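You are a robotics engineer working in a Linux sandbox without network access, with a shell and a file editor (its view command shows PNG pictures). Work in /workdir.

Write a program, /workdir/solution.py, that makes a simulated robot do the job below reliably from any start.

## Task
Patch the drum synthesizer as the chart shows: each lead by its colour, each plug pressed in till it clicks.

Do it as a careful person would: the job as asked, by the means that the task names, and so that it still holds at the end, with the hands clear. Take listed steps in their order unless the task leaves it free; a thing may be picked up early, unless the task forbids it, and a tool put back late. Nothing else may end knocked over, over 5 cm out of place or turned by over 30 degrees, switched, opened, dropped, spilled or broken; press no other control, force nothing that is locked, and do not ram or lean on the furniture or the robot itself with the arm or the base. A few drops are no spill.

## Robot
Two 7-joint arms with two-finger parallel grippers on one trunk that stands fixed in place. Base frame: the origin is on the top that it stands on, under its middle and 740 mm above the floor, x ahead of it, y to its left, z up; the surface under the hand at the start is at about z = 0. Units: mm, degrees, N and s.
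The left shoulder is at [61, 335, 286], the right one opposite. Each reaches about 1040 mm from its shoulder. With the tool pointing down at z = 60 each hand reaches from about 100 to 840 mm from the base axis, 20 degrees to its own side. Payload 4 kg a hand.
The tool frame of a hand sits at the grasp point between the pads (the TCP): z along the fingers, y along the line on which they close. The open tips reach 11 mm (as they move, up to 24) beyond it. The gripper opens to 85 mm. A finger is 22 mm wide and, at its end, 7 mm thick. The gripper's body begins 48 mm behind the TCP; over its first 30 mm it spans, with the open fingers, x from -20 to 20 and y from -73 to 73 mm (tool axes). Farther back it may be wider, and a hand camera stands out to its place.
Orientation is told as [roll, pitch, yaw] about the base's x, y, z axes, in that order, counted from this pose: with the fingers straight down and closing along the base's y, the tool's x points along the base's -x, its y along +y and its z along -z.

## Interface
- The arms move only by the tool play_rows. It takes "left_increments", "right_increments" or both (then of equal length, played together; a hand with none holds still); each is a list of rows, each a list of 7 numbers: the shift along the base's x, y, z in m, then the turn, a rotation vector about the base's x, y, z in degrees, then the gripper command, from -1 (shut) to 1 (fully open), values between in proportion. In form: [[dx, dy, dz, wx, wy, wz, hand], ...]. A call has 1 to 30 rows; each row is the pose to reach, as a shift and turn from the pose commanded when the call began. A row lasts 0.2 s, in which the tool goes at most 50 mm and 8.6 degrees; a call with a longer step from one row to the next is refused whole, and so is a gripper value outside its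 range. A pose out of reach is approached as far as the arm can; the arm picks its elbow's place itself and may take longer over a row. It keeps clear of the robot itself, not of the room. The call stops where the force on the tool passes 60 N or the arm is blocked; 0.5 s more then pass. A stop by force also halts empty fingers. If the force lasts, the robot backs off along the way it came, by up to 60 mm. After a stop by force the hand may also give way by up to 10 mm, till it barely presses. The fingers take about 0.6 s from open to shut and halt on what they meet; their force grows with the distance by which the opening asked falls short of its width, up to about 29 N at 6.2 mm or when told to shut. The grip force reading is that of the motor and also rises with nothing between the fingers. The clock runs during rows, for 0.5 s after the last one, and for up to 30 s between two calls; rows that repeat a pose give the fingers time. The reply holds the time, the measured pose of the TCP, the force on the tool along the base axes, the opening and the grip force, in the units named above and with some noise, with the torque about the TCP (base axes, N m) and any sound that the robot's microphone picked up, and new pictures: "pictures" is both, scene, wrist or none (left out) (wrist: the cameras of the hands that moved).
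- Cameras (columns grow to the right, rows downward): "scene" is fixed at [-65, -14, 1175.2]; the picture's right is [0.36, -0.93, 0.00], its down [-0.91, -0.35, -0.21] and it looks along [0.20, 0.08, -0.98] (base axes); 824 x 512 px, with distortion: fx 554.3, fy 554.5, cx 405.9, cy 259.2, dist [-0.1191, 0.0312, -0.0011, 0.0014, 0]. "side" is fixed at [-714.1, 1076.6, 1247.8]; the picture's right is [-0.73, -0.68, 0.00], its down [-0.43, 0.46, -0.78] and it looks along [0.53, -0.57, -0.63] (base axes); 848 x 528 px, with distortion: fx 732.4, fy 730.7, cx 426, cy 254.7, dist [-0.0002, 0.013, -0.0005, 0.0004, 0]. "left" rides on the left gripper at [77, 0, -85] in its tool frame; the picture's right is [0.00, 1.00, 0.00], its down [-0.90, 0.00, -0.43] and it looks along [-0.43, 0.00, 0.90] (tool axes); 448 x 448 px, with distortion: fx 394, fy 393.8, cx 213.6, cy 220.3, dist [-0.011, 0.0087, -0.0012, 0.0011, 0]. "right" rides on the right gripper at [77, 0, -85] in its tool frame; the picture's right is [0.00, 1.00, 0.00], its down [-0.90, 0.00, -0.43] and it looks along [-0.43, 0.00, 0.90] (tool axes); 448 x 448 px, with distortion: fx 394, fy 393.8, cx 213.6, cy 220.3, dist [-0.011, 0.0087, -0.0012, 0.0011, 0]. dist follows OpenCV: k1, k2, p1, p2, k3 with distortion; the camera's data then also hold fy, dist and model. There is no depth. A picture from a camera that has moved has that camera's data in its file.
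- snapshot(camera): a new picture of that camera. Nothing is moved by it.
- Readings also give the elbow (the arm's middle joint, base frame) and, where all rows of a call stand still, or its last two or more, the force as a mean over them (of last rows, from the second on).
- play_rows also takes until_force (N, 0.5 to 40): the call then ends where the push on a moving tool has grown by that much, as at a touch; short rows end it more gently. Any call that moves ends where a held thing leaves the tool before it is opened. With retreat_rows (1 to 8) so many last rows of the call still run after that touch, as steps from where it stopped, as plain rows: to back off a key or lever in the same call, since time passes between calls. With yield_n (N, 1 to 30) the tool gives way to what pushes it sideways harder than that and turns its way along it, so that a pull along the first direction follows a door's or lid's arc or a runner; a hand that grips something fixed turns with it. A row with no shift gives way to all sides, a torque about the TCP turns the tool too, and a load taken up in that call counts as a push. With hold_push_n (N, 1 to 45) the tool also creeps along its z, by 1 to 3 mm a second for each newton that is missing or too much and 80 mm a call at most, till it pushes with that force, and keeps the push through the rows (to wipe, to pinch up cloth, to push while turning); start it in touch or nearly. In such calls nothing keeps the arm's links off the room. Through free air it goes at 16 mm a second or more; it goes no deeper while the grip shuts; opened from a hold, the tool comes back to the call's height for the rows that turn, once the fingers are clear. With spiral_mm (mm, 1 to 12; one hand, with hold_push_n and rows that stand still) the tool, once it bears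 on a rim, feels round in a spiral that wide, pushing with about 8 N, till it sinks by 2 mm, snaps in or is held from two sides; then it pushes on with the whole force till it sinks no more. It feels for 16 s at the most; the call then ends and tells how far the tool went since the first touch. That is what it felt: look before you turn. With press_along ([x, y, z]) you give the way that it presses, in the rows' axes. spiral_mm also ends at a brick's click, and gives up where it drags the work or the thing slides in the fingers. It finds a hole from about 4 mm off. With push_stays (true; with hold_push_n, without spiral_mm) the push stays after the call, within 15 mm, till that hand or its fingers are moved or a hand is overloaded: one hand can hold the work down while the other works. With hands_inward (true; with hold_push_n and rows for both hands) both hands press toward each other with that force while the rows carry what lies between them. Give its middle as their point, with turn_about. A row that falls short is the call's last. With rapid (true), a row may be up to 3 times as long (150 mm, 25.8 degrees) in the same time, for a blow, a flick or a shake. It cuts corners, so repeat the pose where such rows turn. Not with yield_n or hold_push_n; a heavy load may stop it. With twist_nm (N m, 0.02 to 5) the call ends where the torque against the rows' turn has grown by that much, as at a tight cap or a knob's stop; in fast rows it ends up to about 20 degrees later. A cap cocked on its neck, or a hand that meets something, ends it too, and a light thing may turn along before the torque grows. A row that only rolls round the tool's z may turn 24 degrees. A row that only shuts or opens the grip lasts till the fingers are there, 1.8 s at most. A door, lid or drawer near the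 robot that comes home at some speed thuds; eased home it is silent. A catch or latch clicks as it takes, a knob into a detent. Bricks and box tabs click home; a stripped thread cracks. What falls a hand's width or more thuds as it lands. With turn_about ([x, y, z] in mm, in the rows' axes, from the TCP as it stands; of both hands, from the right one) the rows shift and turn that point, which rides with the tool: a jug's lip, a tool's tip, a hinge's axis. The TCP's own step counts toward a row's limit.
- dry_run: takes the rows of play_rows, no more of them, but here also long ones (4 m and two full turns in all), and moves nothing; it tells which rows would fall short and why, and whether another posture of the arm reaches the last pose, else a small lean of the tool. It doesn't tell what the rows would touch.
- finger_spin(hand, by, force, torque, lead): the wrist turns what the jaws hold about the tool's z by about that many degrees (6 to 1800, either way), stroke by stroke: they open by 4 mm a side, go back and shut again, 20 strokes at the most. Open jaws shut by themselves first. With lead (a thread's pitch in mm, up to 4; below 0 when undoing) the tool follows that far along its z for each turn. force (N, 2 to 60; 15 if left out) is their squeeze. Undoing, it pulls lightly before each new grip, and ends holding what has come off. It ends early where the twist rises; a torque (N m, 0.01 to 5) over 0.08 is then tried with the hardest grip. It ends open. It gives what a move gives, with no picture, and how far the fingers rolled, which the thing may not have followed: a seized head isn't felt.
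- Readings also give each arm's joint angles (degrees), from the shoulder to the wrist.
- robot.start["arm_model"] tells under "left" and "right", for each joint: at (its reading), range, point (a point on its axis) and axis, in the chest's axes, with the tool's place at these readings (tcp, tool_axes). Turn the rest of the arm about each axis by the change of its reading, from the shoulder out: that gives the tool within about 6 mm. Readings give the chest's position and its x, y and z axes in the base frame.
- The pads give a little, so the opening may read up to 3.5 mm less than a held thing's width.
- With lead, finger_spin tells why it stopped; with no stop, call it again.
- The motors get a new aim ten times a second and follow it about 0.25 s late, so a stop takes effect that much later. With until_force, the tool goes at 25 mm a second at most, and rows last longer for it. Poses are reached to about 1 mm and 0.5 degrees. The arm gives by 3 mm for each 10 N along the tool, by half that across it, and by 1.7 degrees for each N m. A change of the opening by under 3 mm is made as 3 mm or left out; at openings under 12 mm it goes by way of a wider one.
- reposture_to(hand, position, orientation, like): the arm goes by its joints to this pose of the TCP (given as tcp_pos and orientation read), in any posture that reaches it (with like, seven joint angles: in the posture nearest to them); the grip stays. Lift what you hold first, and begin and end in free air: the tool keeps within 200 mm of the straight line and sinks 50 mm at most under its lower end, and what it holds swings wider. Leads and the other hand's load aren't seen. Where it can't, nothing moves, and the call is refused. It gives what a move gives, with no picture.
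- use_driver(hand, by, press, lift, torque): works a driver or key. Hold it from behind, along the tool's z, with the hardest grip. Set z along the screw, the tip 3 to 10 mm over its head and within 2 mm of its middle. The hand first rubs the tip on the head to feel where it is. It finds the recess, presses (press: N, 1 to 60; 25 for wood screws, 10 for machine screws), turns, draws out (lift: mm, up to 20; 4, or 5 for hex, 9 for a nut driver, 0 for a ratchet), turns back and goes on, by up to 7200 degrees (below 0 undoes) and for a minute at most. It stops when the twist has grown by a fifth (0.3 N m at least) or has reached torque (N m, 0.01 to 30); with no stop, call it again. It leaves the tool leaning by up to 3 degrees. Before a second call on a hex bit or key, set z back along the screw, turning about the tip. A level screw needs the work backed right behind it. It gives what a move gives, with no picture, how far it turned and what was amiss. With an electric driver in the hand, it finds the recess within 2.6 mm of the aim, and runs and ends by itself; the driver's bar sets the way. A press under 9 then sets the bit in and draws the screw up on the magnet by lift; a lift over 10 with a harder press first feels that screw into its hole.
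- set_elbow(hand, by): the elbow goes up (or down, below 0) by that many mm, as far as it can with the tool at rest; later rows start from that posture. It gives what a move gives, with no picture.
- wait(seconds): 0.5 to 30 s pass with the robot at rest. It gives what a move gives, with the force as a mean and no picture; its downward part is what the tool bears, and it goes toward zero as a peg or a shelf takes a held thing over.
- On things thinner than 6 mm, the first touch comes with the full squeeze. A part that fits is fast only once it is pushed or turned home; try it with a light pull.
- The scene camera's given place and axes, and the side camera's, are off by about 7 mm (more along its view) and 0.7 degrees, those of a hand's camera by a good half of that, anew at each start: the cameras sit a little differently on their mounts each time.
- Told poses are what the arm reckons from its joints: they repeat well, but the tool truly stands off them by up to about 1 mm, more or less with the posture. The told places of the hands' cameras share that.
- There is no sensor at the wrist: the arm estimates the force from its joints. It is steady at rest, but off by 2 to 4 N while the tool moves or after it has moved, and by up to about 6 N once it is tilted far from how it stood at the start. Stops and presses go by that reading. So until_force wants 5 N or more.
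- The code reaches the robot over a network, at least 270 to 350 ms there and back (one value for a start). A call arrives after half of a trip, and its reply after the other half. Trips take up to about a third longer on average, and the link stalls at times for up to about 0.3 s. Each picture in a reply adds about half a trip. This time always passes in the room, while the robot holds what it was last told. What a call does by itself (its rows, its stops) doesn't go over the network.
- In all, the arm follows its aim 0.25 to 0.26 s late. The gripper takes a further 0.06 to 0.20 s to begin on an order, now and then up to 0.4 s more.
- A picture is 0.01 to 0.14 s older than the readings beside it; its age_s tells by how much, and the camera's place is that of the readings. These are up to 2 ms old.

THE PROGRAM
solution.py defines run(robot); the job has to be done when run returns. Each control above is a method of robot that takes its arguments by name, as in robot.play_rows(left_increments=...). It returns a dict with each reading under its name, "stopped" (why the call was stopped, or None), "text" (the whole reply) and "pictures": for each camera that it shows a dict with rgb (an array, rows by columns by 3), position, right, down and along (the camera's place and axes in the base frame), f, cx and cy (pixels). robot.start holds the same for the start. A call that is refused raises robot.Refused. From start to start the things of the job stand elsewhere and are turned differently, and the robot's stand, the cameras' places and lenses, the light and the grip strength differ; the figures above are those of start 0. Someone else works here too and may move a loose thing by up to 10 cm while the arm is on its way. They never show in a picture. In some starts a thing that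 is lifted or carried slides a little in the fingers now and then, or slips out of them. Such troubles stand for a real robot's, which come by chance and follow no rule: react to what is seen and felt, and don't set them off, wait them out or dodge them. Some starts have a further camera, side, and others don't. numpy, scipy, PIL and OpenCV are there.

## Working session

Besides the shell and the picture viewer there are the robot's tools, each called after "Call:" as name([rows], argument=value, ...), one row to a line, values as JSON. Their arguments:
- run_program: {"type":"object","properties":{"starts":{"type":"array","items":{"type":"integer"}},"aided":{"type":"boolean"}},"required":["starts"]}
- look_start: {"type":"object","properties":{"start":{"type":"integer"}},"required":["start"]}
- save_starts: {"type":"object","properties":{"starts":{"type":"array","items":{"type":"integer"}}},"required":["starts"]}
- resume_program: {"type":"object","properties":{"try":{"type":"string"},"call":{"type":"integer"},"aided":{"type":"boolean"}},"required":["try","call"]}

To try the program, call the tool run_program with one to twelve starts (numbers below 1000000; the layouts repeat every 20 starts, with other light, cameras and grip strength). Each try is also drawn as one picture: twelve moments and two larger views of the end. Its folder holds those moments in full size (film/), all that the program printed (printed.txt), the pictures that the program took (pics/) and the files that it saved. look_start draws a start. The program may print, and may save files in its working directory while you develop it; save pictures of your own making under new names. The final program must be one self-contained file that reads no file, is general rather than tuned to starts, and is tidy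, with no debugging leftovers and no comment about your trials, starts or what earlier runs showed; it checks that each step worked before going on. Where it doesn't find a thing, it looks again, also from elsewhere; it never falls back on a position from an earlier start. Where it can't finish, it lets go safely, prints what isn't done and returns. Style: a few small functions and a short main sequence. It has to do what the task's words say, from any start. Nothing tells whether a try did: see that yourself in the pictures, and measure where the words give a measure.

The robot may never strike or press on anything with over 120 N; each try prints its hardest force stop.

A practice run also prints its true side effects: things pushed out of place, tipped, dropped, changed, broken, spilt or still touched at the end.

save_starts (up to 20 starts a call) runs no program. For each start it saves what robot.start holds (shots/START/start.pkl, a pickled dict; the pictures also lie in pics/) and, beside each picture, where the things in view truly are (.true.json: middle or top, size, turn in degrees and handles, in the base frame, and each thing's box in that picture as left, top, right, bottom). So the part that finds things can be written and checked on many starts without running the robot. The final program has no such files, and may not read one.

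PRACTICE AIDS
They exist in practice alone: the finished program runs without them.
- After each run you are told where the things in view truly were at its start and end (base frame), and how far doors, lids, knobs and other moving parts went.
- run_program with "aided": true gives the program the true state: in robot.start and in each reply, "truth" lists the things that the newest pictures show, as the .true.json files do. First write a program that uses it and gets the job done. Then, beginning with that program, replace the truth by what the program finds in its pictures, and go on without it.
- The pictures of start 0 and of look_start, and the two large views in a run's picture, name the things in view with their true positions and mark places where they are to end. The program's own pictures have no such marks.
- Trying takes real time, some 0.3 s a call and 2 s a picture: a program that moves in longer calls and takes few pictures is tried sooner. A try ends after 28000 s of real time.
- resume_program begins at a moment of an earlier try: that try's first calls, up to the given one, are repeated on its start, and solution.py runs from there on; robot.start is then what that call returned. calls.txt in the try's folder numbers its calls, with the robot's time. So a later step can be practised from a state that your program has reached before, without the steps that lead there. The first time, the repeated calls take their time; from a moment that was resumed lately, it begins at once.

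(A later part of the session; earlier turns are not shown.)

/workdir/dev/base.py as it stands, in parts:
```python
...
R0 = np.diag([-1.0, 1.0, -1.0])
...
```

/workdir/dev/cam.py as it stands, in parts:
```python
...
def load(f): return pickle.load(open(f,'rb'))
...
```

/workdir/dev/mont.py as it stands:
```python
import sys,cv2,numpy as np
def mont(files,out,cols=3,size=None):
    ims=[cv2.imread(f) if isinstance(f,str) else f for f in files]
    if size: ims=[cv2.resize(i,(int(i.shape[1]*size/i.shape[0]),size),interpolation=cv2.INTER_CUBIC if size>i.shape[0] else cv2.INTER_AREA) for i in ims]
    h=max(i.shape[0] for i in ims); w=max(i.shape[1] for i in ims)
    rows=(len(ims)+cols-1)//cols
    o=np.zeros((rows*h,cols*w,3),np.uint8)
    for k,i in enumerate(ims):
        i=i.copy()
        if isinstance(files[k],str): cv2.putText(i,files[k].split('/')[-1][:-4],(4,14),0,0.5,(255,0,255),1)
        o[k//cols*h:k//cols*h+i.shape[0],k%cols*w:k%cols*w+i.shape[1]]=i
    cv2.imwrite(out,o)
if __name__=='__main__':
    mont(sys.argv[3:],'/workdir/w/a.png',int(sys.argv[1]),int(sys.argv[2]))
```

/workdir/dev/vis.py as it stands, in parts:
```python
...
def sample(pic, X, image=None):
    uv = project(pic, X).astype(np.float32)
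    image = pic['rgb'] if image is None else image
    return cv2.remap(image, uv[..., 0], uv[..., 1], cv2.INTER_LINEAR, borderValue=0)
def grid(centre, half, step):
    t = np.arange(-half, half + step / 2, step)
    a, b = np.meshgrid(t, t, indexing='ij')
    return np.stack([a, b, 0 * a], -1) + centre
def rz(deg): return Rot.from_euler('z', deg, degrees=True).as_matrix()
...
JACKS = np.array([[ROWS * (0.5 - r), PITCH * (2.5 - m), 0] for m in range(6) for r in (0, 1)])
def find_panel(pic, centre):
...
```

Call:
run_program(starts=[0,5,22,44,66,110,131,159])

```text
start 0: the program ran to its end; ended at 82 s after 29 calls; force stops 0; side effects: none; picture: runs/006_start0/film.png
truly, at the start (base frame, mm): yellow patch lead middle [351.0, -323.0, 3.0]; yellow patch plug middle [308.0, -228.0, 6.0], turned 21.0 degrees; yellow patch plug middle [347.0, -219.0, 6.0], turned 16.0 degrees; red patch lead middle [186.0, -303.0, 3.0]; red patch plug middle [164.0, -200.0, 6.0], turned 10.0 degrees; red patch plug middle [204.0, -199.0, 6.0], turned 4.0 degrees; blue patch lead middle [259.0, 496.0, 3.0]; blue patch plug middle [280.0, 393.0, 6.0], turned -172.0 degrees; blue patch plug middle [240.0, 393.0, 6.0], turned -177.0 degrees; green patch lead middle [163.0, 448.0, 3.0]; green patch plug middle [185.0, 346.0, 6.0], turned -172.0 degrees; green patch plug middle [145.0, 345.0, 6.0], turned -177.0 degrees; orange patch lead middle [256.0, -309.0, 3.0]; orange patch plug middle [232.0, -207.0, 6.0], turned 10.0 degrees; orange patch plug middle [272.0, -205.0, 6.0], turned 4.0 degrees; patch chart middle [528.0, 327.0, 133.0], turned -91.0 degrees
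truly, at the end (base frame, mm): yellow patch lead middle [351.0, -323.0, 3.0]; yellow patch plug middle [308.0, -228.0, 6.0], turned 21.0 degrees; yellow patch plug middle [347.0, -219.0, 6.0], turned 16.0 degrees; red patch lead middle [186.0, -303.0, 3.0]; red patch plug middle [164.0, -200.0, 6.0], turned 10.0 degrees; red patch plug middle [204.0, -199.0, 6.0], turned 4.0 degrees; blue patch lead middle [259.0, 496.0, 3.0]; blue patch plug middle [280.0, 393.0, 6.0], turned -172.0 degrees; blue patch plug middle [240.0, 393.0, 6.0], turned -177.0 degrees; green patch lead middle [163.0, 448.0, 3.0]; green patch plug middle [185.0, 346.0, 6.0], turned -172.0 degrees; green patch plug middle [145.0, 345.0, 6.0], turned -177.0 degrees; orange patch lead middle [256.0, -309.0, 3.0]; orange patch plug middle [232.0, -207.0, 6.0], turned 10.0 degrees; orange patch plug middle [272.0, -205.0, 6.0], turned 4.0 degrees; grey brush tray middle [515.0, -365.0, 11.0], turned -90.0 degrees
move left [447.7 105.1 400. ] err [0.1 0.4 0.6] ang 0.1 F [-1.6, 0.3, 0.2] w 85.1 None q [ 12  21 -29  66  10  95 142] t 1.7
go left [400 330 450] [-58.  26. -96.  75.  27. 107. 119.] [-58.0, 26.1, -96.1, 74.3, 26.9, 106.6, 119.6] [0.2 0.5 0.3] None 4.1
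go left [340 430 330] [-58.  -0. -38. 103.  -0.  78.  21.] [-62.9, -0.1, -42.5, 102.4, 0.0, 77.9, 20.3] [ 0.3 -0.6  0. ] None 6.4
move right [ 409.  -209.9  360. ] err [-0.1 -0.5 -0.1] ang 0.0 F [-1.0, 3.6, -2.6] w 85.1 None q [-34  20 -73  87  20  87 140] t 13.8
go right [290  50 330] [ 29.  25. -47.  79.  18.  84. -75.] [30.6, 23.8, -43.3, 78.8, 16.1, 83.6, -72.9] [-0.1  0.4  0.4] None 11.7
panel 0.5122938221640395 [220.  48.  52.] 12
move right [212.   48.  185.5] err [ 0.  -0.8 -0.6] ang 0.2 F [1.2, 2.0, -0.8] w 85.1 None q [ 38  27 -43 104  22  57 -89] t 28.5
move right [220.  -45.2 174.7] err [0.4 0.4 0.2] ang 0.5 F [0.5, 3.1, -1.5] w 85.1 None q [-17  27 -85 133  38  30  -3] t 32.9
move right [220.  114.8 183. ] err [-0.5  0.3  0.2] ang 0.3 F [-1.1, 0.9, -0.6] w 85.1 None q [ 49  48 -49  74  34  88  -8] t 35.9
move right [238.   48.  185.5] err [ 0.3 -0.1 -0.5] ang 0.3 F [0.2, 1.8, -2.9] w 85.1 None q [ 20  48 -80 101  49  75  69] t 40.3
go right [214.  53. 186.] [  43.   26.  -36.  103.   18.   57. -125.] [42.5, 26.4, -36.0, 102.4, 18.2, 57.2, -125.4] [-0.2 -0.2 -0.1] None 11.2
go right [ 400 -420  300] [-60.  13. -54.  99.  11.  74.   3.] [-56.5, 11.8, -49.5, 99.1, 9.1, 73.3, 4.7] [0.1 0.  0.4] None 7.9
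go left [212.   8. 186.] [ 30.  21. -45. 112.  19.  54. -84.] [31.1, 21.0, -43.5, 112.1, 17.8, 53.8, -83.3] [-0.2 -0.1  0.3] None 6.2
move left [220.   30.3 178.9] err [ 0.3 -0.1  0.2] ang 0.3 F [0.2, -1.2, 1.8] w 85.1 None q [ -6  25 -77 127  31  36   0] t 70.0
move left [220.  -18.8 183. ] err [-0.2  0.5 -0.7] ang 0.2 F [0.0, 1.6, 0.6] w 85.1 None q [ 36  40 -55  95  33  79 -10] t 72.8
move left [234.7 -12.  184.9] err [-0.4 -0.4  0.3] ang 0.2 F [-0.8, 0.0, 1.6] w 85.1 None q [ 20  44 -82 111  56  75  58] t 77.3
move left [ 280. -170.  300.] err [0.3 0.1 0.3] ang 0.4 F [0.6, -2.0, 0.7] w 85.1 None q [ 17  35 -71  89  34  55  -2] t 81.3

start 5: the program ran to its end; ended at 97 s after 29 calls; force stops 0; side effects: none; picture: runs/006_start5/film.png
truly, at the start (base frame, mm): yellow patch lead middle [273.0, -210.0, 3.0]; yellow patch plug middle [253.0, -106.0, 6.0], turned 9.0 degrees; yellow patch plug middle [293.0, -106.0, 6.0], turned 2.0 degrees; red patch lead middle [124.0, -203.0, 3.0]; red patch plug middle [112.0, -99.0, 6.0], turned 4.0 degrees; red patch plug middle [152.0, -102.0, 6.0], turned -2.0 degrees; blue patch lead middle [185.0, 559.0, 4.0]; blue patch plug middle [233.0, 466.0, 6.0], turned -153.0 degrees; blue patch plug middle [195.0, 455.0, 6.0], turned -178.0 degrees; green patch lead middle [151.0, 509.0, 3.0]; green patch plug middle [132.0, 405.0, 6.0], turned 159.0 degrees; green patch plug middle [95.0, 422.0, 6.0], turned 158.0 degrees; orange patch lead middle [205.0, -210.0, 3.0]; orange patch plug middle [185.0, -106.0, 6.0], turned 8.0 degrees; orange patch plug middle [225.0, -106.0, 6.0], turned 2.0 degrees; patch chart middle [484.0, 394.0, 133.0], turned -87.0 degrees
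truly, at the end (base frame, mm): yellow patch lead middle [273.0, -210.0, 3.0]; yellow patch plug middle [253.0, -106.0, 6.0], turned 9.0 degrees; yellow patch plug middle [293.0, -106.0, 6.0], turned 2.0 degrees; red patch lead middle [124.0, -203.0, 3.0]; red patch plug middle [152.0, -102.0, 6.0], turned -2.0 degrees; blue patch lead middle [185.0, 559.0, 4.0]; blue patch plug middle [233.0, 466.0, 6.0], turned -153.0 degrees; blue patch plug middle [195.0, 455.0, 6.0], turned -178.0 degrees; green patch lead middle [151.0, 509.0, 3.0]; green patch plug middle [132.0, 405.0, 6.0], turned 159.0 degrees; green patch plug middle [95.0, 422.0, 6.0], turned 158.0 degrees; orange patch lead middle [205.0, -210.0, 3.0]; orange patch plug middle [185.0, -106.0, 6.0], turned 8.0 degrees; orange patch plug middle [225.0, -106.0, 6.0], turned 2.0 degrees; grey brush tray middle [465.0, -265.0, 11.0], turned -90.0 degrees; job log pad middle [625.0, -390.0, 6.0], turned -6.0 degrees
move left [469.5 429.2 400. ] err [-0.7  0.   0.5] ang 0.1 F [-0.4, -0.4, 1.1] w 85.2 None q [  12   16   38   73  -10   94 -157] t 1.5
go left [400 330 450] [-58.  26. -96.  74.  27. 107. 119.] [-57.9, 26.1, -96.0, 74.4, 27.0, 106.6, 119.4] [ 0.2  0.4 -0.1] None 14.9
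go left [340 430 330] [-58.  -0. -38. 103.  -0.  78.  21.] [-64.3, -0.4, -43.5, 102.6, -0.2, 77.7, 20.7] [0.3 0.1 0.2] None 6.6
move right [ 498.8 -335.1  360. ] err [-0.1  0.4  0.7] ang 0.1 F [-0.1, -0.1, -1.1] w 85.2 None q [-40  31 -70  74  29  93 155] t 25.3
go right [290  50 330] [ 29.  25. -47.  79.  18.  84. -75.] [30.3, 24.0, -44.0, 78.7, 16.4, 83.8, -73.3] [0.1 0.2 0.1] None 12.5
panel 0.44623214705772596 [200. 160.  52.] 4
move right [192.  160.  185.5] err [-0.3 -0.6 -0.5] ang 0.3 F [0.0, 0.3, 0.3] w 85.2 None q [ 52  39 -40  84  26  67 -96] t 41.2
move right [200.   66.8 174.7] err [0.3 0.2 0.1] ang 0.3 F [-2.7, 0.4, 0.0] w 85.2 None q [ 14  32 -71 120  48  36 -22] t 45.8
move right [200.  226.8 183. ] err [-0.3  0.2  0.2] ang 0.3 F [1.0, -0.3, -0.5] w 85.2 None q [ 66  59 -38  43  32 100  -1] t 49.2
move right [218.  160.  185.5] err [-0.1  0.5  0.5] ang 0.2 F [0.2, 0.2, -1.5] w 85.2 None q [ 40  50 -64  81  45  77  74] t 53.8
go right [194. 165. 186.] [  58.   37.  -28.   82.   18.   65. -129.] [58.9, 36.7, -26.9, 82.1, 17.2, 65.5, -128.3] [0.  0.4 0.3] None 11.8
go right [ 400 -420  300] [-60.  13. -54.  99.  11.  74.   3.] [-57.5, 12.1, -50.9, 99.2, 9.6, 73.3, 4.3] [-0.1  0.1 -0.2] None 8.3
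go left [192. 120. 186.] [ 27.   3. -31. 129.   2.  48. -60.] [22.2, 3.6, -36.7, 129.2, 3.0, 47.8, -60.9] [-0.3  0.3  0.5] None 5.1
move left [200.  142.3 178.9] err [-0.1 -0.4 -0.8] ang 0.4 F [0.4, -0.1, 0.7] w 85.2 None q [ 21  -5 -15 141 -22  37  71] t 83.7
move left [200.   93.2 183. ] err [ 0.6  0.3 -0. ] ang 0.4 F [-0.5, -0.4, 0.0] w 85.2 None q [ 48  17 -22 116  13  63  13] t 86.9
move left [214.7 100.  184.9] err [-0.2 -0.2  0.1] ang 0.4 F [-0.5, -0.4, 1.2] w 85.2 None q [ 32   5 -36 130  18  44 100] t 91.5
move left [ 280. -170.  300.] err [ 0.5 -0.1  0.2] ang 0.3 F [2.0, 1.2, 0.4] w 85.2 None q [ 42  20 -23  90  -5  49  30] t 95.8

start 22: the program ran to its end; ended at 93 s after 29 calls; force stops 0; side effects: none; picture: runs/006_start22/film.png
truly, at the start (base frame, mm): yellow patch lead middle [333.0, -207.0, 3.0]; yellow patch plug middle [309.0, -104.0, 6.0], turned 3.0 degrees; yellow patch plug middle [349.0, -104.0, 6.0], turned 2.0 degrees; red patch lead middle [171.0, -209.0, 3.0]; red patch plug middle [162.0, -105.0, 6.0], turned 2.0 degrees; red patch plug middle [202.0, -109.0, 6.0], turned -4.0 degrees; blue patch lead middle [226.0, 561.0, 3.0]; blue patch plug middle [261.0, 462.0, 6.0], turned -164.0 degrees; blue patch plug middle [221.0, 456.0, 6.0], turned -169.0 degrees; green patch lead middle [155.0, 542.0, 3.0]; green patch plug middle [184.0, 442.0, 6.0], turned -167.0 degrees; green patch plug middle [145.0, 438.0, 6.0], turned -172.0 degrees; orange patch lead middle [268.0, -199.0, 3.0]; orange patch plug middle [237.0, -100.0, 6.0], turned 27.0 degrees; orange patch plug middle [276.0, -93.0, 6.0], turned 12.0 degrees; patch chart middle [506.0, 399.0, 133.0], turned -95.0 degrees
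truly, at the end (base frame, mm): yellow patch lead middle [333.0, -207.0, 3.0]; yellow patch plug middle [309.0, -104.0, 6.0], turned 3.0 degrees; yellow patch plug middle [349.0, -104.0, 6.0], turned 2.0 degrees; red patch lead middle [171.0, -209.0, 3.0]; red patch plug middle [162.0, -105.0, 6.0], turned 2.0 degrees; red patch plug middle [202.0, -109.0, 6.0], turned -4.0 degrees; blue patch lead middle [226.0, 561.0, 3.0]; blue patch plug middle [261.0, 462.0, 6.0], turned -164.0 degrees; blue patch plug middle [221.0, 456.0, 6.0], turned -169.0 degrees; green patch lead middle [155.0, 542.0, 3.0]; green patch plug middle [184.0, 442.0, 6.0], turned -167.0 degrees; green patch plug middle [145.0, 438.0, 6.0], turned -172.0 degrees; orange patch lead middle [268.0, -199.0, 3.0]; orange patch plug middle [237.0, -100.0, 6.0], turned 27.0 degrees; orange patch plug middle [276.0, -93.0, 6.0], turned 12.0 degrees; grey brush tray middle [515.0, -265.0, 11.0], turned -90.0 degrees
move left [444.2 313.  400. ] err [ 0.   0.2 -0.4] ang 0.0 F [1.0, 0.4, 0.9] w 85.3 None q [  57   18   78   81  -18   95 -161] t 1.1
go left [400 330 450] [-58.  26. -96.  74.  27. 107. 119.] [-57.6, 26.2, -96.1, 74.3, 27.1, 106.7, 119.0] [ 0.4 -0.5 -0.3] None 15.2
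go left [340 430 330] [-59.  -0. -38. 103.  -0.  78.  21.] [-63.1, -0.3, -42.3, 102.6, -0.2, 77.7, 20.6] [-0.3  0.1 -0.1] None 6.4
move right [376.5 -12.2 360. ] err [-0.2  0.1  0. ] ang 0.0 F [0.3, -1.1, -0.8] w 85.3 None q [ 46  18   1  74   0  87 135] t 24.4
go right [290  50 330] [ 29.  25. -47.  79.  18.  84. -75.] [30.5, 24.1, -43.9, 78.7, 16.5, 83.9, -73.5] [-0.4  0.1 -0.4] None 11.6
panel 0.4235435507173022 [220. 164.  52.] -8
move right [212.  164.  185.5] err [ 0.3 -0.6  0.8] ang 0.2 F [1.1, -1.3, -0.6] w 85.3 None q [ 51  40 -39  82  26  67 -93] t 39.0
move right [220.   70.8 174.7] err [-0.5  0.6  0.1] ang 0.2 F [0.3, 0.0, -0.5] w 85.3 None q [ 13  34 -70 118  47  37 -19] t 43.5
move right [220.  230.8 183. ] err [ 0.7  0.2 -0.5] ang 0.3 F [-0.6, -0.3, -1.1] w 85.3 None q [ 65  60 -37  41  32 101   1] t 46.7
move right [238.  164.  185.5] err [ 0.  -0.2  0.3] ang 0.4 F [0.1, 0.3, 0.1] w 85.3 None q [ 40  50 -62  79  44  77  78] t 51.2
go right [214. 169. 186.] [  56.   38.  -28.   80.   19.   66. -127.] [56.8, 37.9, -27.8, 80.2, 18.2, 66.4, -126.7] [-0.1  0.1  0.2] None 11.8
go right [ 400 -420  300] [-60.  13. -54.  99.  11.  74.   3.] [-56.2, 12.1, -49.8, 99.0, 9.7, 73.6, 4.0] [ 0.1 -0.1 -0.2] None 8.1
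go left [212. 124. 186.] [ 18.   5. -37. 128.   4.  48. -58.] [16.1, 5.1, -39.5, 128.2, 4.4, 47.9, -58.6] [-0.7  0.3  0.4] None 5.0
move left [220.  146.3 178.9] err [ 0.8 -0.5 -0.7] ang 0.2 F [-0.2, -1.0, 1.0] w 85.3 None q [  9  -3 -22 139 -23  38  77] t 80.7
move left [220.   97.2 183. ] err [0.3 0.  0.4] ang 0.4 F [1.8, 1.4, 0.0] w 85.3 None q [ 41  18 -28 115  16  64  12] t 83.8
move left [234.7 104.  184.9] err [-0.2 -0.1 -0.3] ang 0.4 F [0.9, 0.5, 0.1] w 85.3 None q [ 20   7 -45 128  21  45 100] t 88.3
move left [ 280. -170.  300.] err [-0.4  0.   0.2] ang 0.3 F [0.3, -1.1, 0.1] w 85.3 None q [ 38  21 -30  90   0  48  26] t 92.5

start 44: the program ran to its end; ended at 77 s after 29 calls; force stops 0; side effects: none; picture: runs/006_start44/film.png
truly, at the start (base frame, mm): yellow patch lead middle [335.0, -379.0, 3.0]; yellow patch plug middle [305.0, -279.0, 6.0], turned 14.0 degrees; yellow patch plug middle [344.0, -275.0, 6.0], turned 8.0 degrees; red patch lead middle [188.0, -357.0, 3.0]; red patch plug middle [164.0, -255.0, 6.0], turned 12.0 degrees; red patch plug middle [204.0, -253.0, 6.0], turned 5.0 degrees; blue patch lead middle [255.0, 423.0, 3.0]; blue patch plug middle [264.0, 319.0, 6.0], turned -179.0 degrees; blue patch plug middle [224.0, 323.0, 6.0], turned 176.0 degrees; green patch lead middle [166.0, 365.0, 3.0]; green patch plug middle [192.0, 264.0, 6.0], turned -169.0 degrees; green patch plug middle [152.0, 262.0, 6.0], turned -174.0 degrees; orange patch lead middle [256.0, -360.0, 3.0]; orange patch plug middle [235.0, -257.0, 6.0], turned 7.0 degrees; orange patch plug middle [275.0, -257.0, 6.0], turned 2.0 degrees; grey brush tray middle [515.0, -415.0, 11.0], turned -90.0 degrees
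truly, at the end (base frame, mm): yellow patch lead middle [335.0, -379.0, 3.0]; yellow patch plug middle [305.0, -279.0, 6.0], turned 14.0 degrees; yellow patch plug middle [344.0, -275.0, 6.0], turned 8.0 degrees; red patch lead middle [188.0, -357.0, 3.0]; red patch plug middle [164.0, -255.0, 6.0], turned 12.0 degrees; red patch plug middle [204.0, -253.0, 6.0], turned 5.0 degrees; blue patch lead middle [255.0, 423.0, 3.0]; blue patch plug middle [264.0, 319.0, 6.0], turned -179.0 degrees; blue patch plug middle [224.0, 323.0, 6.0], turned 176.0 degrees; green patch lead middle [166.0, 365.0, 3.0]; green patch plug middle [192.0, 264.0, 6.0], turned -169.0 degrees; green patch plug middle [152.0, 262.0, 6.0], turned -174.0 degrees; orange patch lead middle [256.0, -360.0, 3.0]; orange patch plug middle [235.0, -257.0, 6.0], turned 7.0 degrees; orange patch plug middle [275.0, -257.0, 6.0], turned 2.0 degrees; grey brush tray middle [515.0, -415.0, 11.0], turned -90.0 degrees
move left [458.8  32.3 400. ] err [-0.1  0.3  0. ] ang 0.0 F [0.7, -0.5, 0.4] w 85.2 None q [ 37  26   0  55   0  98 144] t 1.1
go left [400 330 450] [-58.  26. -96.  74.  27. 107. 119.] [-58.0, 26.0, -96.3, 74.6, 27.0, 106.6, 119.3] [-0.3 -0.2 -0.3] None 5.3
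go left [340 430 330] [-58.  -0. -38. 103.  -0.  78.  21.] [-62.0, -0.3, -41.0, 102.5, -0.4, 77.8, 21.0] [-0.2  0.3  0. ] None 6.4
move right [ 416.  -469.3  360. ] err [-0.2 -0.2  0. ] ang 0.0 F [0.6, -0.1, -0.2] w 85.2 None q [  25   13   60   88  -11   86 -145] t 14.6
go right [290  50 330] [ 29.  25. -47.  79.  18.  84. -75.] [29.9, 24.3, -44.9, 78.7, 17.2, 83.9, -74.2] [ 0.5  0.2 -0.1] None 5.6
panel 0.5899193291800352 [236.  12.  52.] 8
move right [228.   12.  185.5] err [-1.  -0.3 -0.2] ang 0.2 F [-0.9, -0.5, 0.6] w 85.2 None q [ 32  24 -42 108  19  55 -83] t 23.2
move right [236.  -81.2 174.7] err [1.  0.1 0.5] ang 0.3 F [-0.7, -0.3, 1.5] w 85.2 None q [-29  28 -89 135  33  31   8] t 27.7
move right [236.   78.8 183. ] err [-0.4 -0.3 -0.3] ang 0.2 F [-0.1, -0.5, 0.1] w 85.2 None q [ 43  45 -51  82  34  85  -8] t 30.8
move right [254.   12.  185.5] err [ 0.1 -0.4 -0.1] ang 0.5 F [1.2, 0.5, 0.7] w 85.2 None q [ 12  48 -83 106  50  74  70] t 35.4
go right [230.  17. 186.] [  35.   24.  -38.  107.   18.   55. -122.] [35.5, 23.5, -38.3, 107.3, 17.8, 55.1, -121.5] [0.3 0.1 0. ] None 11.0
go right [ 400 -420  300] [-60.  13. -54.  99.  11.  74.   3.] [-56.5, 12.1, -50.1, 98.9, 9.8, 73.6, 4.4] [0.4 0.  0.3] None 7.8
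go left [228. -28. 186.] [ 34.  26. -42. 106.  21.  57. -85.] [35.4, 25.2, -40.4, 105.7, 19.5, 56.0, -84.2] [ 0.2  0.3 -0.2] None 6.3
move left [236.   -5.7 178.9] err [ 0.1 -0.4  0.3] ang 0.4 F [-0.4, 0.3, 0.7] w 85.2 None q [  3  28 -71 121  35  39  -4] t 65.0
move left [236.  -54.8 183. ] err [-0.2 -0.1  0.4] ang 0.2 F [0.9, 0.5, 0.7] w 85.2 None q [ 41  42 -50  87  32  82  -6] t 67.6
move left [250.7 -48.  184.9] err [-0.3  0.3 -0.9] ang 0.4 F [0.9, -0.8, 0.2] w 85.2 None q [ 25  43 -74 104  54  73  63] t 72.1
move left [ 280. -170.  300.] err [0.1 0.3 0.6] ang 0.5 F [0.1, -0.2, -0.6] w 85.2 None q [ 19  32 -65  90  29  52   3] t 76.1

start 66: the program ran to its end; ended at 82 s after 29 calls; force stops 0; side effects: none; picture: runs/006_start66/film.png
truly, at the start (base frame, mm): yellow patch lead middle [331.0, -173.0, 3.0]; yellow patch plug middle [307.0, -70.0, 6.0], turned 10.0 degrees; yellow patch plug middle [347.0, -69.0, 6.0], turned 4.0 degrees; red patch lead middle [180.0, -218.0, 3.0]; red patch plug middle [163.0, -115.0, 6.0], turned 7.0 degrees; red patch plug middle [202.0, -116.0, 6.0], turned 1.0 degrees; blue patch lead middle [237.0, 583.0, 3.0]; blue patch plug middle [271.0, 484.0, 6.0], turned -165.0 degrees; blue patch plug middle [231.0, 479.0, 6.0], turned -170.0 degrees; green patch lead middle [176.0, 534.0, 3.0]; green patch plug middle [198.0, 432.0, 6.0], turned -172.0 degrees; green patch plug middle [158.0, 431.0, 6.0], turned -176.0 degrees; orange patch lead middle [256.0, -190.0, 3.0]; orange patch plug middle [233.0, -88.0, 6.0], turned 9.0 degrees; orange patch plug middle [273.0, -87.0, 6.0], turned 4.0 degrees; patch chart middle [547.0, 388.0, 133.0], turned -88.0 degrees
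truly, at the end (base frame, mm): yellow patch lead middle [331.0, -173.0, 3.0]; yellow patch plug middle [307.0, -70.0, 6.0], turned 10.0 degrees; yellow patch plug middle [347.0, -69.0, 6.0], turned 4.0 degrees; red patch lead middle [180.0, -218.0, 3.0]; red patch plug middle [163.0, -115.0, 6.0], turned 7.0 degrees; red patch plug middle [202.0, -116.0, 6.0], turned 1.0 degrees; blue patch lead middle [237.0, 583.0, 3.0]; blue patch plug middle [271.0, 484.0, 6.0], turned -165.0 degrees; blue patch plug middle [231.0, 479.0, 6.0], turned -170.0 degrees; green patch lead middle [176.0, 534.0, 3.0]; green patch plug middle [198.0, 432.0, 6.0], turned -172.0 degrees; green patch plug middle [158.0, 431.0, 6.0], turned -176.0 degrees; orange patch lead middle [256.0, -190.0, 3.0]; orange patch plug middle [233.0, -88.0, 6.0], turned 9.0 degrees; orange patch plug middle [273.0, -87.0, 6.0], turned 4.0 degrees; grey brush tray middle [515.0, -265.0, 11.0], turned -90.0 degrees
move left [440.6 318.5 400. ] err [-0.4 -0.2  0. ] ang 0.0 F [-1.3, -0.9, 0.7] w 85.3 None q [-49  31 -90  78  32 100 145] t 1.5
go left [400 330 450] [-58.  26. -96.  74.  27. 107. 119.] [-58.0, 25.9, -96.3, 74.6, 27.2, 106.5, 119.7] [ 0.   0.  -0.1] None 2.5
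go left [340 430 330] [-58.  -0. -38. 103.  -0.  78.  21.] [-64.8, -0.3, -43.9, 102.4, -0.3, 77.8, 21.0] [-0.2  0.1  0.3] None 6.6
move right [376.1   1.2 360. ] err [ 0.2 -0.3  0.2] ang 0.1 F [0.6, 1.1, -0.1] w 85.3 None q [ 45  20  -2  72   1  88 133] t 12.8
go right [290  50 330] [ 29.  25. -47.  79.  18.  84. -75.] [30.4, 23.8, -43.7, 78.9, 16.3, 83.6, -73.4] [-0.1 -0.5 -0.1] None 11.4
panel 0.45674862818986794 [236. 184.  52.] 2
move right [228.  184.  185.5] err [ 0.   0.7 -0.5] ang 0.1 F [0.4, 0.1, -0.1] w 85.3 None q [ 52  43 -38  76  26  70 -91] t 27.6
move right [236.   90.8 174.7] err [ 0.1 -0.   0.8] ang 0.5 F [1.1, 1.7, -0.2] w 85.3 None q [ 15  36 -68 114  47  38 -18] t 32.1
move right [236.  250.8 183. ] err [ 0.  -0.4 -0.2] ang 0.3 F [-0.2, 0.9, -0.6] w 85.3 None q [ 67  65 -39  28  36 107   6] t 35.6
move right [254.  184.  185.5] err [ 0.  -0.1  0.2] ang 0.0 F [-0.7, 0.7, -0.2] w 85.3 None q [ 41  52 -62  73  45  80  80] t 40.2
go right [230. 189. 186.] [  57.   41.  -28.   75.   19.   69. -126.] [56.9, 40.9, -27.8, 74.7, 19.0, 69.0, -125.6] [-0.6 -0.2 -0.3] None 11.9
go right [ 400 -420  300] [-60.  13. -54.  99.  11.  74.   3.] [-57.2, 12.1, -50.9, 99.1, 10.0, 73.4, 4.0] [-0.2 -0.7 -0.2] None 8.3
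go left [228. 144. 186.] [ 12.   4. -38. 129.   4.  48. -52.] [12.5, 4.3, -37.2, 128.9, 3.9, 47.8, -52.2] [-0.6  0.1 -0.3] None 4.6
move left [236.  166.3 178.9] err [ 0.8 -0.1  0.2] ang 0.2 F [-1.0, -0.2, 1.5] w 85.3 None q [  5  -2 -20 139 -23  40  83] t 69.7
move left [236.  117.2 183. ] err [-0.2 -0.2  0.1] ang 0.2 F [-1.7, -0.3, 1.1] w 85.3 None q [ 38  17 -26 116  16  63  17] t 73.0
move left [250.7 124.  184.9] err [ 0.1  0.3 -0.2] ang 0.3 F [-0.7, -0.3, 0.7] w 85.3 None q [ 18   5 -40 130  18  43 109] t 77.5
move left [ 280. -170.  300.] err [-0.3 -0.5  0.4] ang 0.1 F [0.6, -0.5, 1.0] w 85.3 None q [ 40  21 -27  90  -2  49  28] t 81.8

start 110: the program ran to its end; ended at 84 s after 29 calls; force stops 0; side effects: none; picture: runs/006_start110/film.png
truly, at the start (base frame, mm): yellow patch lead middle [323.0, -310.0, 3.0]; yellow patch plug middle [303.0, -207.0, 6.0], turned 9.0 degrees; yellow patch plug middle [343.0, -207.0, 6.0], turned 2.0 degrees; red patch lead middle [187.0, -309.0, 3.0]; red patch plug middle [167.0, -206.0, 6.0], turned 8.0 degrees; red patch plug middle [207.0, -206.0, 6.0], turned 2.0 degrees; blue patch lead middle [248.0, 454.0, 3.0]; blue patch plug middle [279.0, 355.0, 6.0], turned -159.0 degrees; blue patch plug middle [240.0, 349.0, 6.0], turned -169.0 degrees; green patch lead middle [189.0, 418.0, 3.0]; green patch plug middle [181.0, 313.0, 6.0], turned 167.0 degrees; green patch plug middle [143.0, 326.0, 6.0], turned 164.0 degrees; orange patch lead middle [255.0, -310.0, 3.0]; orange patch plug middle [235.0, -207.0, 6.0], turned 8.0 degrees; orange patch plug middle [275.0, -207.0, 6.0], turned 2.0 degrees; grey brush tray middle [515.0, -365.0, 11.0], turned -90.0 degrees
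truly, at the end (base frame, mm): yellow patch lead middle [323.0, -310.0, 3.0]; yellow patch plug middle [303.0, -207.0, 6.0], turned 9.0 degrees; yellow patch plug middle [343.0, -207.0, 6.0], turned 2.0 degrees; red patch lead middle [187.0, -309.0, 3.0]; red patch plug middle [167.0, -206.0, 6.0], turned 8.0 degrees; red patch plug middle [207.0, -206.0, 6.0], turned 2.0 degrees; blue patch lead middle [248.0, 454.0, 3.0]; blue patch plug middle [279.0, 355.0, 6.0], turned -159.0 degrees; blue patch plug middle [240.0, 349.0, 6.0], turned -169.0 degrees; green patch lead middle [189.0, 418.0, 3.0]; green patch plug middle [181.0, 313.0, 6.0], turned 167.0 degrees; green patch plug middle [143.0, 326.0, 6.0], turned 164.0 degrees; orange patch lead middle [255.0, -310.0, 3.0]; orange patch plug middle [235.0, -207.0, 6.0], turned 8.0 degrees; orange patch plug middle [275.0, -207.0, 6.0], turned 2.0 degrees; grey brush tray middle [515.0, -365.0, 11.0], turned -90.0 degrees
move left [368.3  76.6 400. ] err [-0.4  0.  -0.2] ang 0.0 F [-0.3, -0.8, -0.5] w 85.3 None q [ 25  13 -19  76   4  92 137] t 1.3
go left [400 330 450] [-58.  26. -96.  74.  27. 107. 119.] [-57.7, 26.0, -95.9, 74.3, 27.0, 106.8, 119.6] [-0.2  0.   0.1] None 4.7
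go left [340 430 330] [-58.  -0. -38. 103.  -0.  78.  21.] [-62.4, -0.3, -41.7, 102.5, -0.2, 77.7, 20.7] [ 0.2  0.1 -0.1] None 6.5
move right [ 467.1 -277.8  360. ] err [-0.1  0.6  0.1] ang 0.1 F [-1.0, -2.9, -0.7] w 85.3 None q [-39  33 -82  80  33  94 141] t 14.5
go right [290  50 330] [ 29.  25. -47.  79.  18.  84. -75.] [30.6, 24.1, -43.5, 78.5, 16.3, 83.9, -73.3] [ 0.2  0.3 -0.4] None 11.8
panel 0.5374995858546134 [240.  44.  52.] -22
move right [232.   44.  185.5] err [-0.4 -0.3  0.3] ang 0.3 F [1.4, -2.4, -0.8] w 85.3 None q [ 36  28 -42 103  22  58 -86] t 29.1
move right [240.  -49.2 174.7] err [ 1.  -0.   0.7] ang 0.3 F [-0.4, 0.2, -0.1] w 85.3 None q [-19  30 -84 131  38  32   0] t 33.7
move right [240.  110.8 183. ] err [-0.7 -0.1 -0.6] ang 0.1 F [-1.4, -1.5, 0.1] w 85.3 None q [ 48  47 -46  74  33  87  -5] t 36.8
move right [258.   44.  185.5] err [-0.3 -0.1  0.1] ang 0.3 F [-0.4, -0.8, -0.9] w 85.3 None q [ 18  47 -77 100  48  74  73] t 41.3
go right [234.  49. 186.] [  39.   27.  -37.  102.   19.   57. -123.] [38.6, 27.4, -37.9, 101.7, 19.5, 57.7, -124.0] [-0.1  0.2 -0.2] None 11.5
go right [ 400 -420  300] [-60.  13. -54.  99.  11.  74.   3.] [-57.4, 12.1, -51.1, 99.1, 9.9, 73.4, 3.9] [-0.1  0.5  0.2] None 7.9
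go left [232.   4. 186.] [ 28.  23. -46. 110.  20.  55. -83.] [29.6, 22.7, -43.1, 110.0, 18.8, 54.7, -81.5] [-0.1 -0.3 -0.1] None 6.2
move left [240.   26.3 178.9] err [0.1 0.1 0.7] ang 0.2 F [1.2, 0.8, 1.2] w 85.3 None q [ -7  28 -77 125  34  39  -1] t 71.5
move left [240.  -22.8 183. ] err [-0.3  0.  -0.4] ang 0.3 F [-0.8, -0.7, -0.3] w 85.3 None q [ 34  42 -56  93  35  81  -8] t 74.4
move left [254.7 -16.  184.9] err [ 0.   0.2 -0.1] ang 0.2 F [-0.9, 1.7, 0.4] w 85.3 None q [ 18  45 -82 109  57  76  60] t 78.7
move left [ 280. -170.  300.] err [ 0.1  0.3 -0.3] ang 0.3 F [2.3, 1.1, 1.9] w 85.3 None q [ 16  36 -73  90  36  55  -2] t 82.9

start 131: the program ran to its end; ended at 83 s after 29 calls; force stops 0; side effects: none; picture: runs/006_start131/film.png
truly, at the start (base frame, mm): yellow patch lead middle [348.0, -300.0, 3.0]; yellow patch plug middle [310.0, -203.0, 6.0], turned 19.0 degrees; yellow patch plug middle [349.0, -195.0, 6.0], turned 13.0 degrees; red patch lead middle [191.0, -315.0, 3.0]; red patch plug middle [164.0, -214.0, 6.0], turned 16.0 degrees; red patch plug middle [203.0, -210.0, 6.0], turned 8.0 degrees; blue patch lead middle [267.0, 435.0, 3.0]; blue patch plug middle [272.0, 331.0, 6.0], turned 180.0 degrees; blue patch plug middle [233.0, 336.0, 6.0], turned 175.0 degrees; green patch lead middle [156.0, 449.0, 3.0]; green patch plug middle [185.0, 348.0, 6.0], turned -167.0 degrees; green patch plug middle [145.0, 345.0, 6.0], turned -172.0 degrees; orange patch lead middle [258.0, -310.0, 3.0]; orange patch plug middle [235.0, -207.0, 6.0], turned 5.0 degrees; orange patch plug middle [275.0, -207.0, 6.0], turned 2.0 degrees; patch chart middle [539.0, 273.0, 133.0], turned -100.0 degrees
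truly, at the end (base frame, mm): yellow patch lead middle [348.0, -300.0, 3.0]; yellow patch plug middle [310.0, -203.0, 6.0], turned 19.0 degrees; yellow patch plug middle [349.0, -195.0, 6.0], turned 13.0 degrees; red patch lead middle [191.0, -315.0, 3.0]; red patch plug middle [164.0, -214.0, 6.0], turned 16.0 degrees; red patch plug middle [203.0, -210.0, 6.0], turned 8.0 degrees; blue patch lead middle [267.0, 435.0, 3.0]; blue patch plug middle [272.0, 331.0, 6.0], turned 180.0 degrees; blue patch plug middle [233.0, 336.0, 6.0], turned 175.0 degrees; green patch lead middle [156.0, 449.0, 3.0]; green patch plug middle [185.0, 348.0, 6.0], turned -167.0 degrees; green patch plug middle [145.0, 345.0, 6.0], turned -172.0 degrees; orange patch lead middle [258.0, -310.0, 3.0]; orange patch plug middle [235.0, -207.0, 6.0], turned 5.0 degrees; orange patch plug middle [275.0, -207.0, 6.0], turned 2.0 degrees; grey brush tray middle [515.0, -365.0, 11.0], turned -90.0 degrees
move left [440.  133.2 400. ] err [-0.2  0.5  0. ] ang 0.1 F [-0.3, -1.0, -1.7] w 85.3 None q [  5  19 -33  70  10  94 144] t 1.5
go left [400 330 450] [-58.  26. -96.  74.  27. 107. 119.] [-57.8, 26.0, -95.9, 74.3, 27.0, 106.7, 119.5] [ 0.   0.  -0.1] None 3.8
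go left [340 430 330] [-58.  -0. -38. 103.  -0.  78.  21.] [-63.6, -0.2, -42.7, 102.5, -0.2, 77.8, 20.9] [-0.1  0.4  0. ] None 6.5
move right [ 476.  -262.7  360. ] err [-0.3  0.7 -0.3] ang 0.1 F [0.2, -1.4, 0.5] w 85.3 None q [-34  30 -74  78  29  92 144] t 13.9
go right [290  50 330] [ 29.  25. -47.  79.  18.  84. -75.] [30.8, 23.9, -43.2, 78.7, 16.1, 83.7, -73.2] [-0.2  0.4  0.2] None 12.0
panel 0.558360275975826 [240.  48.  52.] -4
move right [232.   48.  185.5] err [-0.3 -0.6 -0.3] ang 0.1 F [0.5, -1.4, 0.0] w 85.3 None q [ 37  28 -41 102  21  58 -86] t 28.7
move right [240.  -45.2 174.7] err [0.5 0.1 0.4] ang 0.4 F [0.6, -0.8, -0.7] w 85.3 None q [-18  30 -84 131  39  32  -1] t 33.2
move right [240.  114.8 183. ] err [-0.5 -0.  -0.2] ang 0.2 F [-0.6, -1.0, -0.7] w 85.3 None q [ 48  49 -48  73  34  89  -6] t 36.4
move right [258.   48.  185.5] err [ 0.6  0.1 -0.1] ang 0.3 F [0.2, 0.1, 0.4] w 85.3 None q [ 18  48 -79  99  49  75  72] t 40.9
go right [234.  53. 186.] [  40.   27.  -36.  101.   19.   58. -123.] [39.5, 27.8, -37.2, 100.8, 19.5, 58.2, -123.8] [ 0.4 -0.  -0.3] None 11.3
go right [ 400 -420  300] [-60.  13. -54.  99.  11.  74.   3.] [-56.0, 12.0, -49.3, 98.9, 9.4, 73.6, 4.4] [ 0.2 -0.8  0. ] None 8.0
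go left [232.   8. 186.] [ 27.  23. -46. 111.  20.  55. -83.] [29.0, 22.0, -42.9, 110.9, 18.2, 54.1, -80.9] [-0.1  0.8 -0.4] None 6.1
move left [240.   30.3 178.9] err [ 0.1 -1.2  1. ] ang 0.2 F [-1.5, -0.2, -0.3] w 85.3 None q [ -8  28 -78 125  34  39   0] t 70.9
move left [240.  -18.8 183. ] err [-0.4  0.8 -0.6] ang 0.1 F [1.3, -0.2, -1.3] w 85.3 None q [ 34  41 -56  93  34  81  -8] t 73.8
move left [254.7 -12.  184.9] err [ 0.3 -0.5  0. ] ang 0.2 F [-0.5, -0.6, -1.6] w 85.3 None q [ 18  45 -82 110  57  76  60] t 78.3
move left [ 280. -170.  300.] err [-0.4 -0.2 -0.1] ang 0.1 F [0.4, -0.3, -2.8] w 85.3 None q [ 16  36 -73  90  36  56  -3] t 82.5

start 159: the program ran to its end; ended at 85 s after 29 calls; force stops 0; side effects: none; picture: runs/006_start159/film.png
truly, at the start (base frame, mm): yellow patch lead middle [324.0, -260.0, 3.0]; yellow patch plug middle [303.0, -156.0, 6.0], turned 7.0 degrees; yellow patch plug middle [343.0, -156.0, 6.0], turned 2.0 degrees; red patch lead middle [189.0, -255.0, 3.0]; red patch plug middle [163.0, -153.0, 6.0], turned 11.0 degrees; red patch plug middle [203.0, -151.0, 6.0], turned 5.0 degrees; blue patch lead middle [235.0, 510.0, 3.0]; blue patch plug middle [276.0, 414.0, 6.0], turned -160.0 degrees; blue patch plug middle [237.0, 405.0, 6.0], turned -165.0 degrees; green patch lead middle [139.0, 491.0, 3.0]; green patch plug middle [184.0, 396.0, 6.0], turned -158.0 degrees; green patch plug middle [146.0, 386.0, 6.0], turned -163.0 degrees; orange patch lead middle [257.0, -247.0, 3.0]; orange patch plug middle [233.0, -144.0, 6.0], turned 11.0 degrees; orange patch plug middle [272.0, -143.0, 6.0], turned 5.0 degrees; grey brush tray middle [515.0, -315.0, 11.0], turned -90.0 degrees
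truly, at the end (base frame, mm): yellow patch lead middle [324.0, -260.0, 3.0]; yellow patch plug middle [303.0, -156.0, 6.0], turned 7.0 degrees; yellow patch plug middle [343.0, -156.0, 6.0], turned 2.0 degrees; red patch lead middle [189.0, -255.0, 3.0]; red patch plug middle [163.0, -153.0, 6.0], turned 11.0 degrees; red patch plug middle [203.0, -151.0, 6.0], turned 5.0 degrees; blue patch lead middle [235.0, 510.0, 3.0]; blue patch plug middle [276.0, 414.0, 6.0], turned -160.0 degrees; blue patch plug middle [237.0, 405.0, 6.0], turned -165.0 degrees; green patch lead middle [139.0, 491.0, 3.0]; green patch plug middle [184.0, 396.0, 6.0], turned -158.0 degrees; green patch plug middle [146.0, 386.0, 6.0], turned -163.0 degrees; orange patch lead middle [257.0, -247.0, 3.0]; orange patch plug middle [233.0, -144.0, 6.0], turned 11.0 degrees; orange patch plug middle [272.0, -143.0, 6.0], turned 5.0 degrees; grey brush tray middle [515.0, -315.0, 11.0], turned -90.0 degrees
move left [425.2 175.4 400. ] err [-0.4 -0.6  0.2] ang 0.0 F [-0.3, -0.5, 0.8] w 85.1 None q [  4  13 -25  76   6  92 152] t 1.4
go left [400 330 450] [-58.  26. -96.  74.  27. 107. 119.] [-57.8, 26.0, -95.9, 74.4, 26.9, 106.6, 119.6] [ 0.   0.4 -0.6] None 4.2
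go left [340 430 330] [-58.  -0. -38. 103.  -0.  78.  21.] [-63.8, -0.2, -43.2, 102.5, -0.1, 77.9, 20.5] [-0.4  0.  -0.1] None 6.6
move right [ 495.1 -224.5  360. ] err [-0.3  0.2  0.9] ang 0.0 F [-0.9, 0.3, 1.0] w 85.1 None q [-22  30 -63  73  26  92 144] t 14.5
go right [290  50 330] [ 29.  25. -47.  79.  18.  84. -75.] [30.9, 24.0, -43.1, 78.4, 16.2, 84.0, -73.0] [0.4 0.3 0.3] None 12.0
panel 0.5596486927660751 [224. 100.  52.] -10
move right [216.  100.  185.5] err [-0.5 -0.7 -0.6] ang 0.3 F [0.5, 0.9, 1.9] w 85.1 None q [ 44  33 -40  94  23  62 -91] t 29.7
move right [224.    6.8 174.7] err [-0.2  0.4  0.8] ang 0.2 F [-0.1, 0.7, 1.7] w 85.1 None q [ -2  30 -77 126  43  33 -12] t 34.4
move right [224.  166.8 183. ] err [ 0.1  0.2 -0.3] ang 0.2 F [0.4, 0.5, 3.2] w 85.1 None q [ 57  52 -42  61  32  92  -3] t 37.6
move right [242.  100.  185.5] err [ 0.6  0.1 -0.1] ang 0.2 F [-0.6, 0.4, 0.8] w 85.1 None q [ 29  47 -69  92  45  74  74] t 42.2
go right [218. 105. 186.] [  49.   32.  -33.   93.   19.   61. -127.] [48.8, 31.6, -32.6, 93.0, 18.9, 61.0, -126.5] [ 0.1 -0.   0.3] None 11.7
go right [ 400 -420  300] [-59.  13. -54.  99.  11.  74.   3.] [-57.0, 11.9, -50.2, 99.1, 9.3, 73.3, 4.6] [ 0.1 -0.3  0.2] None 8.2
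go left [216.  60. 186.] [ 19.  16. -49. 119.  15.  51. -77.] [18.5, 16.3, -50.2, 119.3, 16.1, 51.2, -77.9] [-0.2 -0.2  0. ] None 6.1
move left [224.   82.3 178.9] err [0.3 0.7 0.3] ang 0.1 F [0.8, -1.7, 0.3] w 85.1 None q [-24  23 -87 132  27  36  10] t 72.8
move left [224.   33.2 183. ] err [ 0.1 -0.7 -0.8] ang 0.1 F [0.6, 0.2, 0.9] w 85.1 None q [ 28  36 -58 104  32  76  -9] t 75.8
move left [238.7  40.  184.9] err [-0.3  0.4  0.5] ang 0.3 F [2.2, -1.0, 0.7] w 85.1 None q [ 10  41 -88 119  54  72  58] t 80.5
move left [ 280. -170.  300.] err [0.4 0.1 0.1] ang 0.2 F [1.5, -3.2, 0.0] w 85.1 None q [ 17  35 -71  90  35  55  -1] t 84.8
```

```bash
cd /workdir
cd runs; python3 -c "
import sys; sys.path.insert(0,'../dev')
from mont import *
S=[5,44,110,131]
mont(['006_start%d/my_%s.png'%(s,n) for n in 'chart lleft lright'.split() for s in S],'/workdir/w/a.png',4,340)
"
```

```text
(no output)
```

View /workdir/w/a.png

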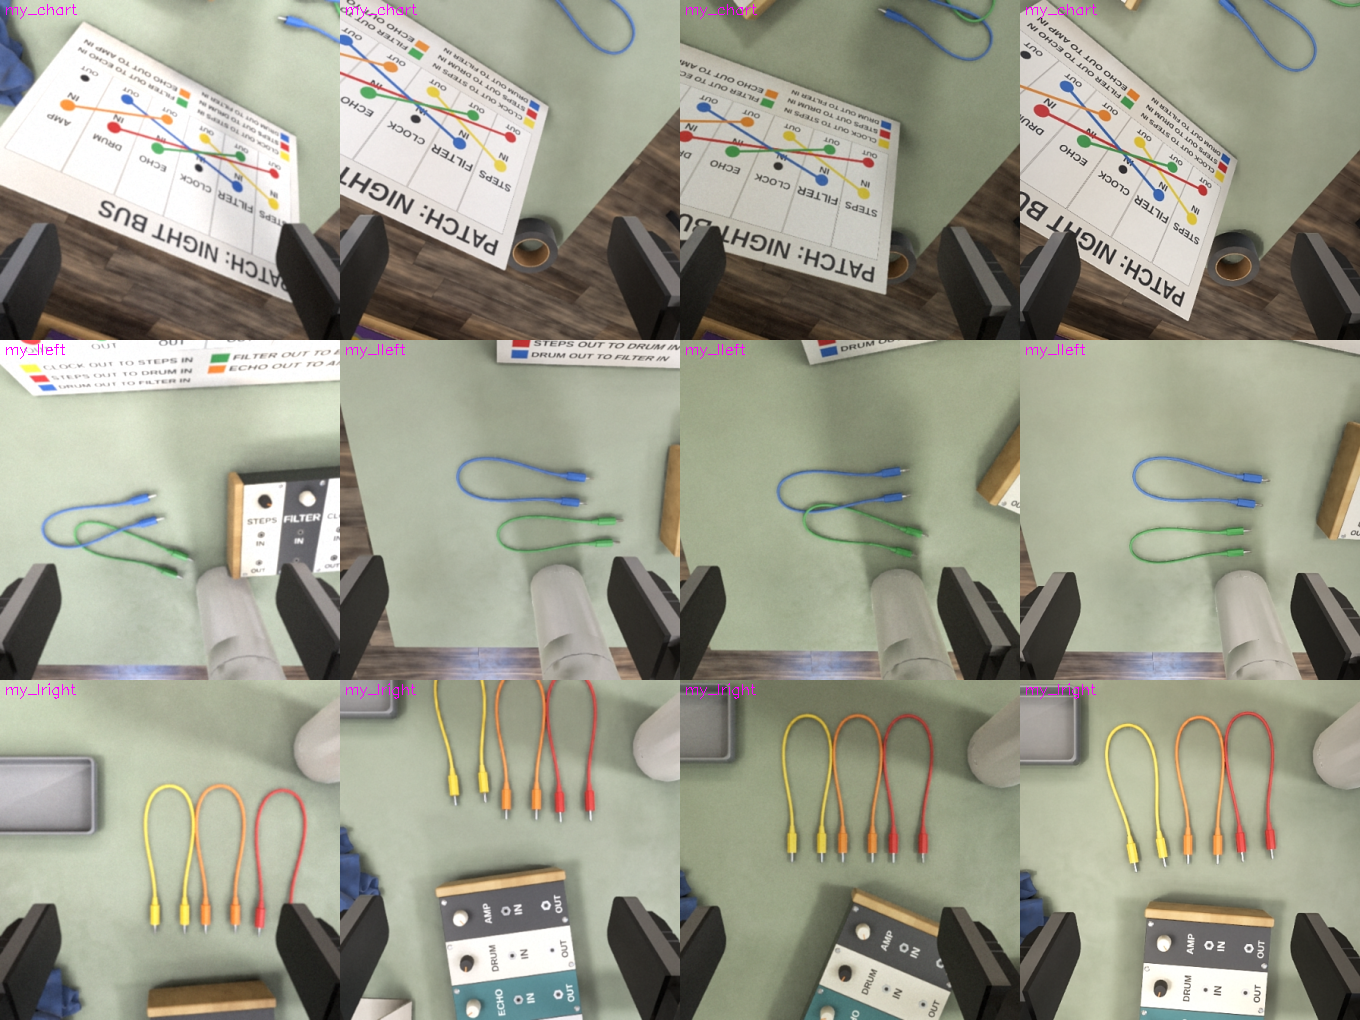

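```bash
cd /workdir; cat > dev/t1.py <<'EOF'
exec(open('/workdir/dev/base.py').read()); exec(open('/workdir/dev/vis.py').read())
rows=[]
for s,n in [(0,'R1'),(5,'R2'),(44,'R4'),(110,'L1'),(131,'L2'),(66,'R3')]:
    sc,c,yaw=find_panel(pickle.load(open(f'runs/006_start{s}/R0.pkl','rb'))[0],[220,60])
    p=pickle.load(open(f'runs/006_start{s}/{n}.pkl','rb'))[0]
    rows.append(np.hstack([sample(p,grid(c+rz(yaw)@j,14,0.25)) for j in JACKS]))
cv2.imwrite('w/a.png',np.vstack(rows)[:,:,::-1])
EOF
python3 dev/t1.py
```

```text
(no output)
```

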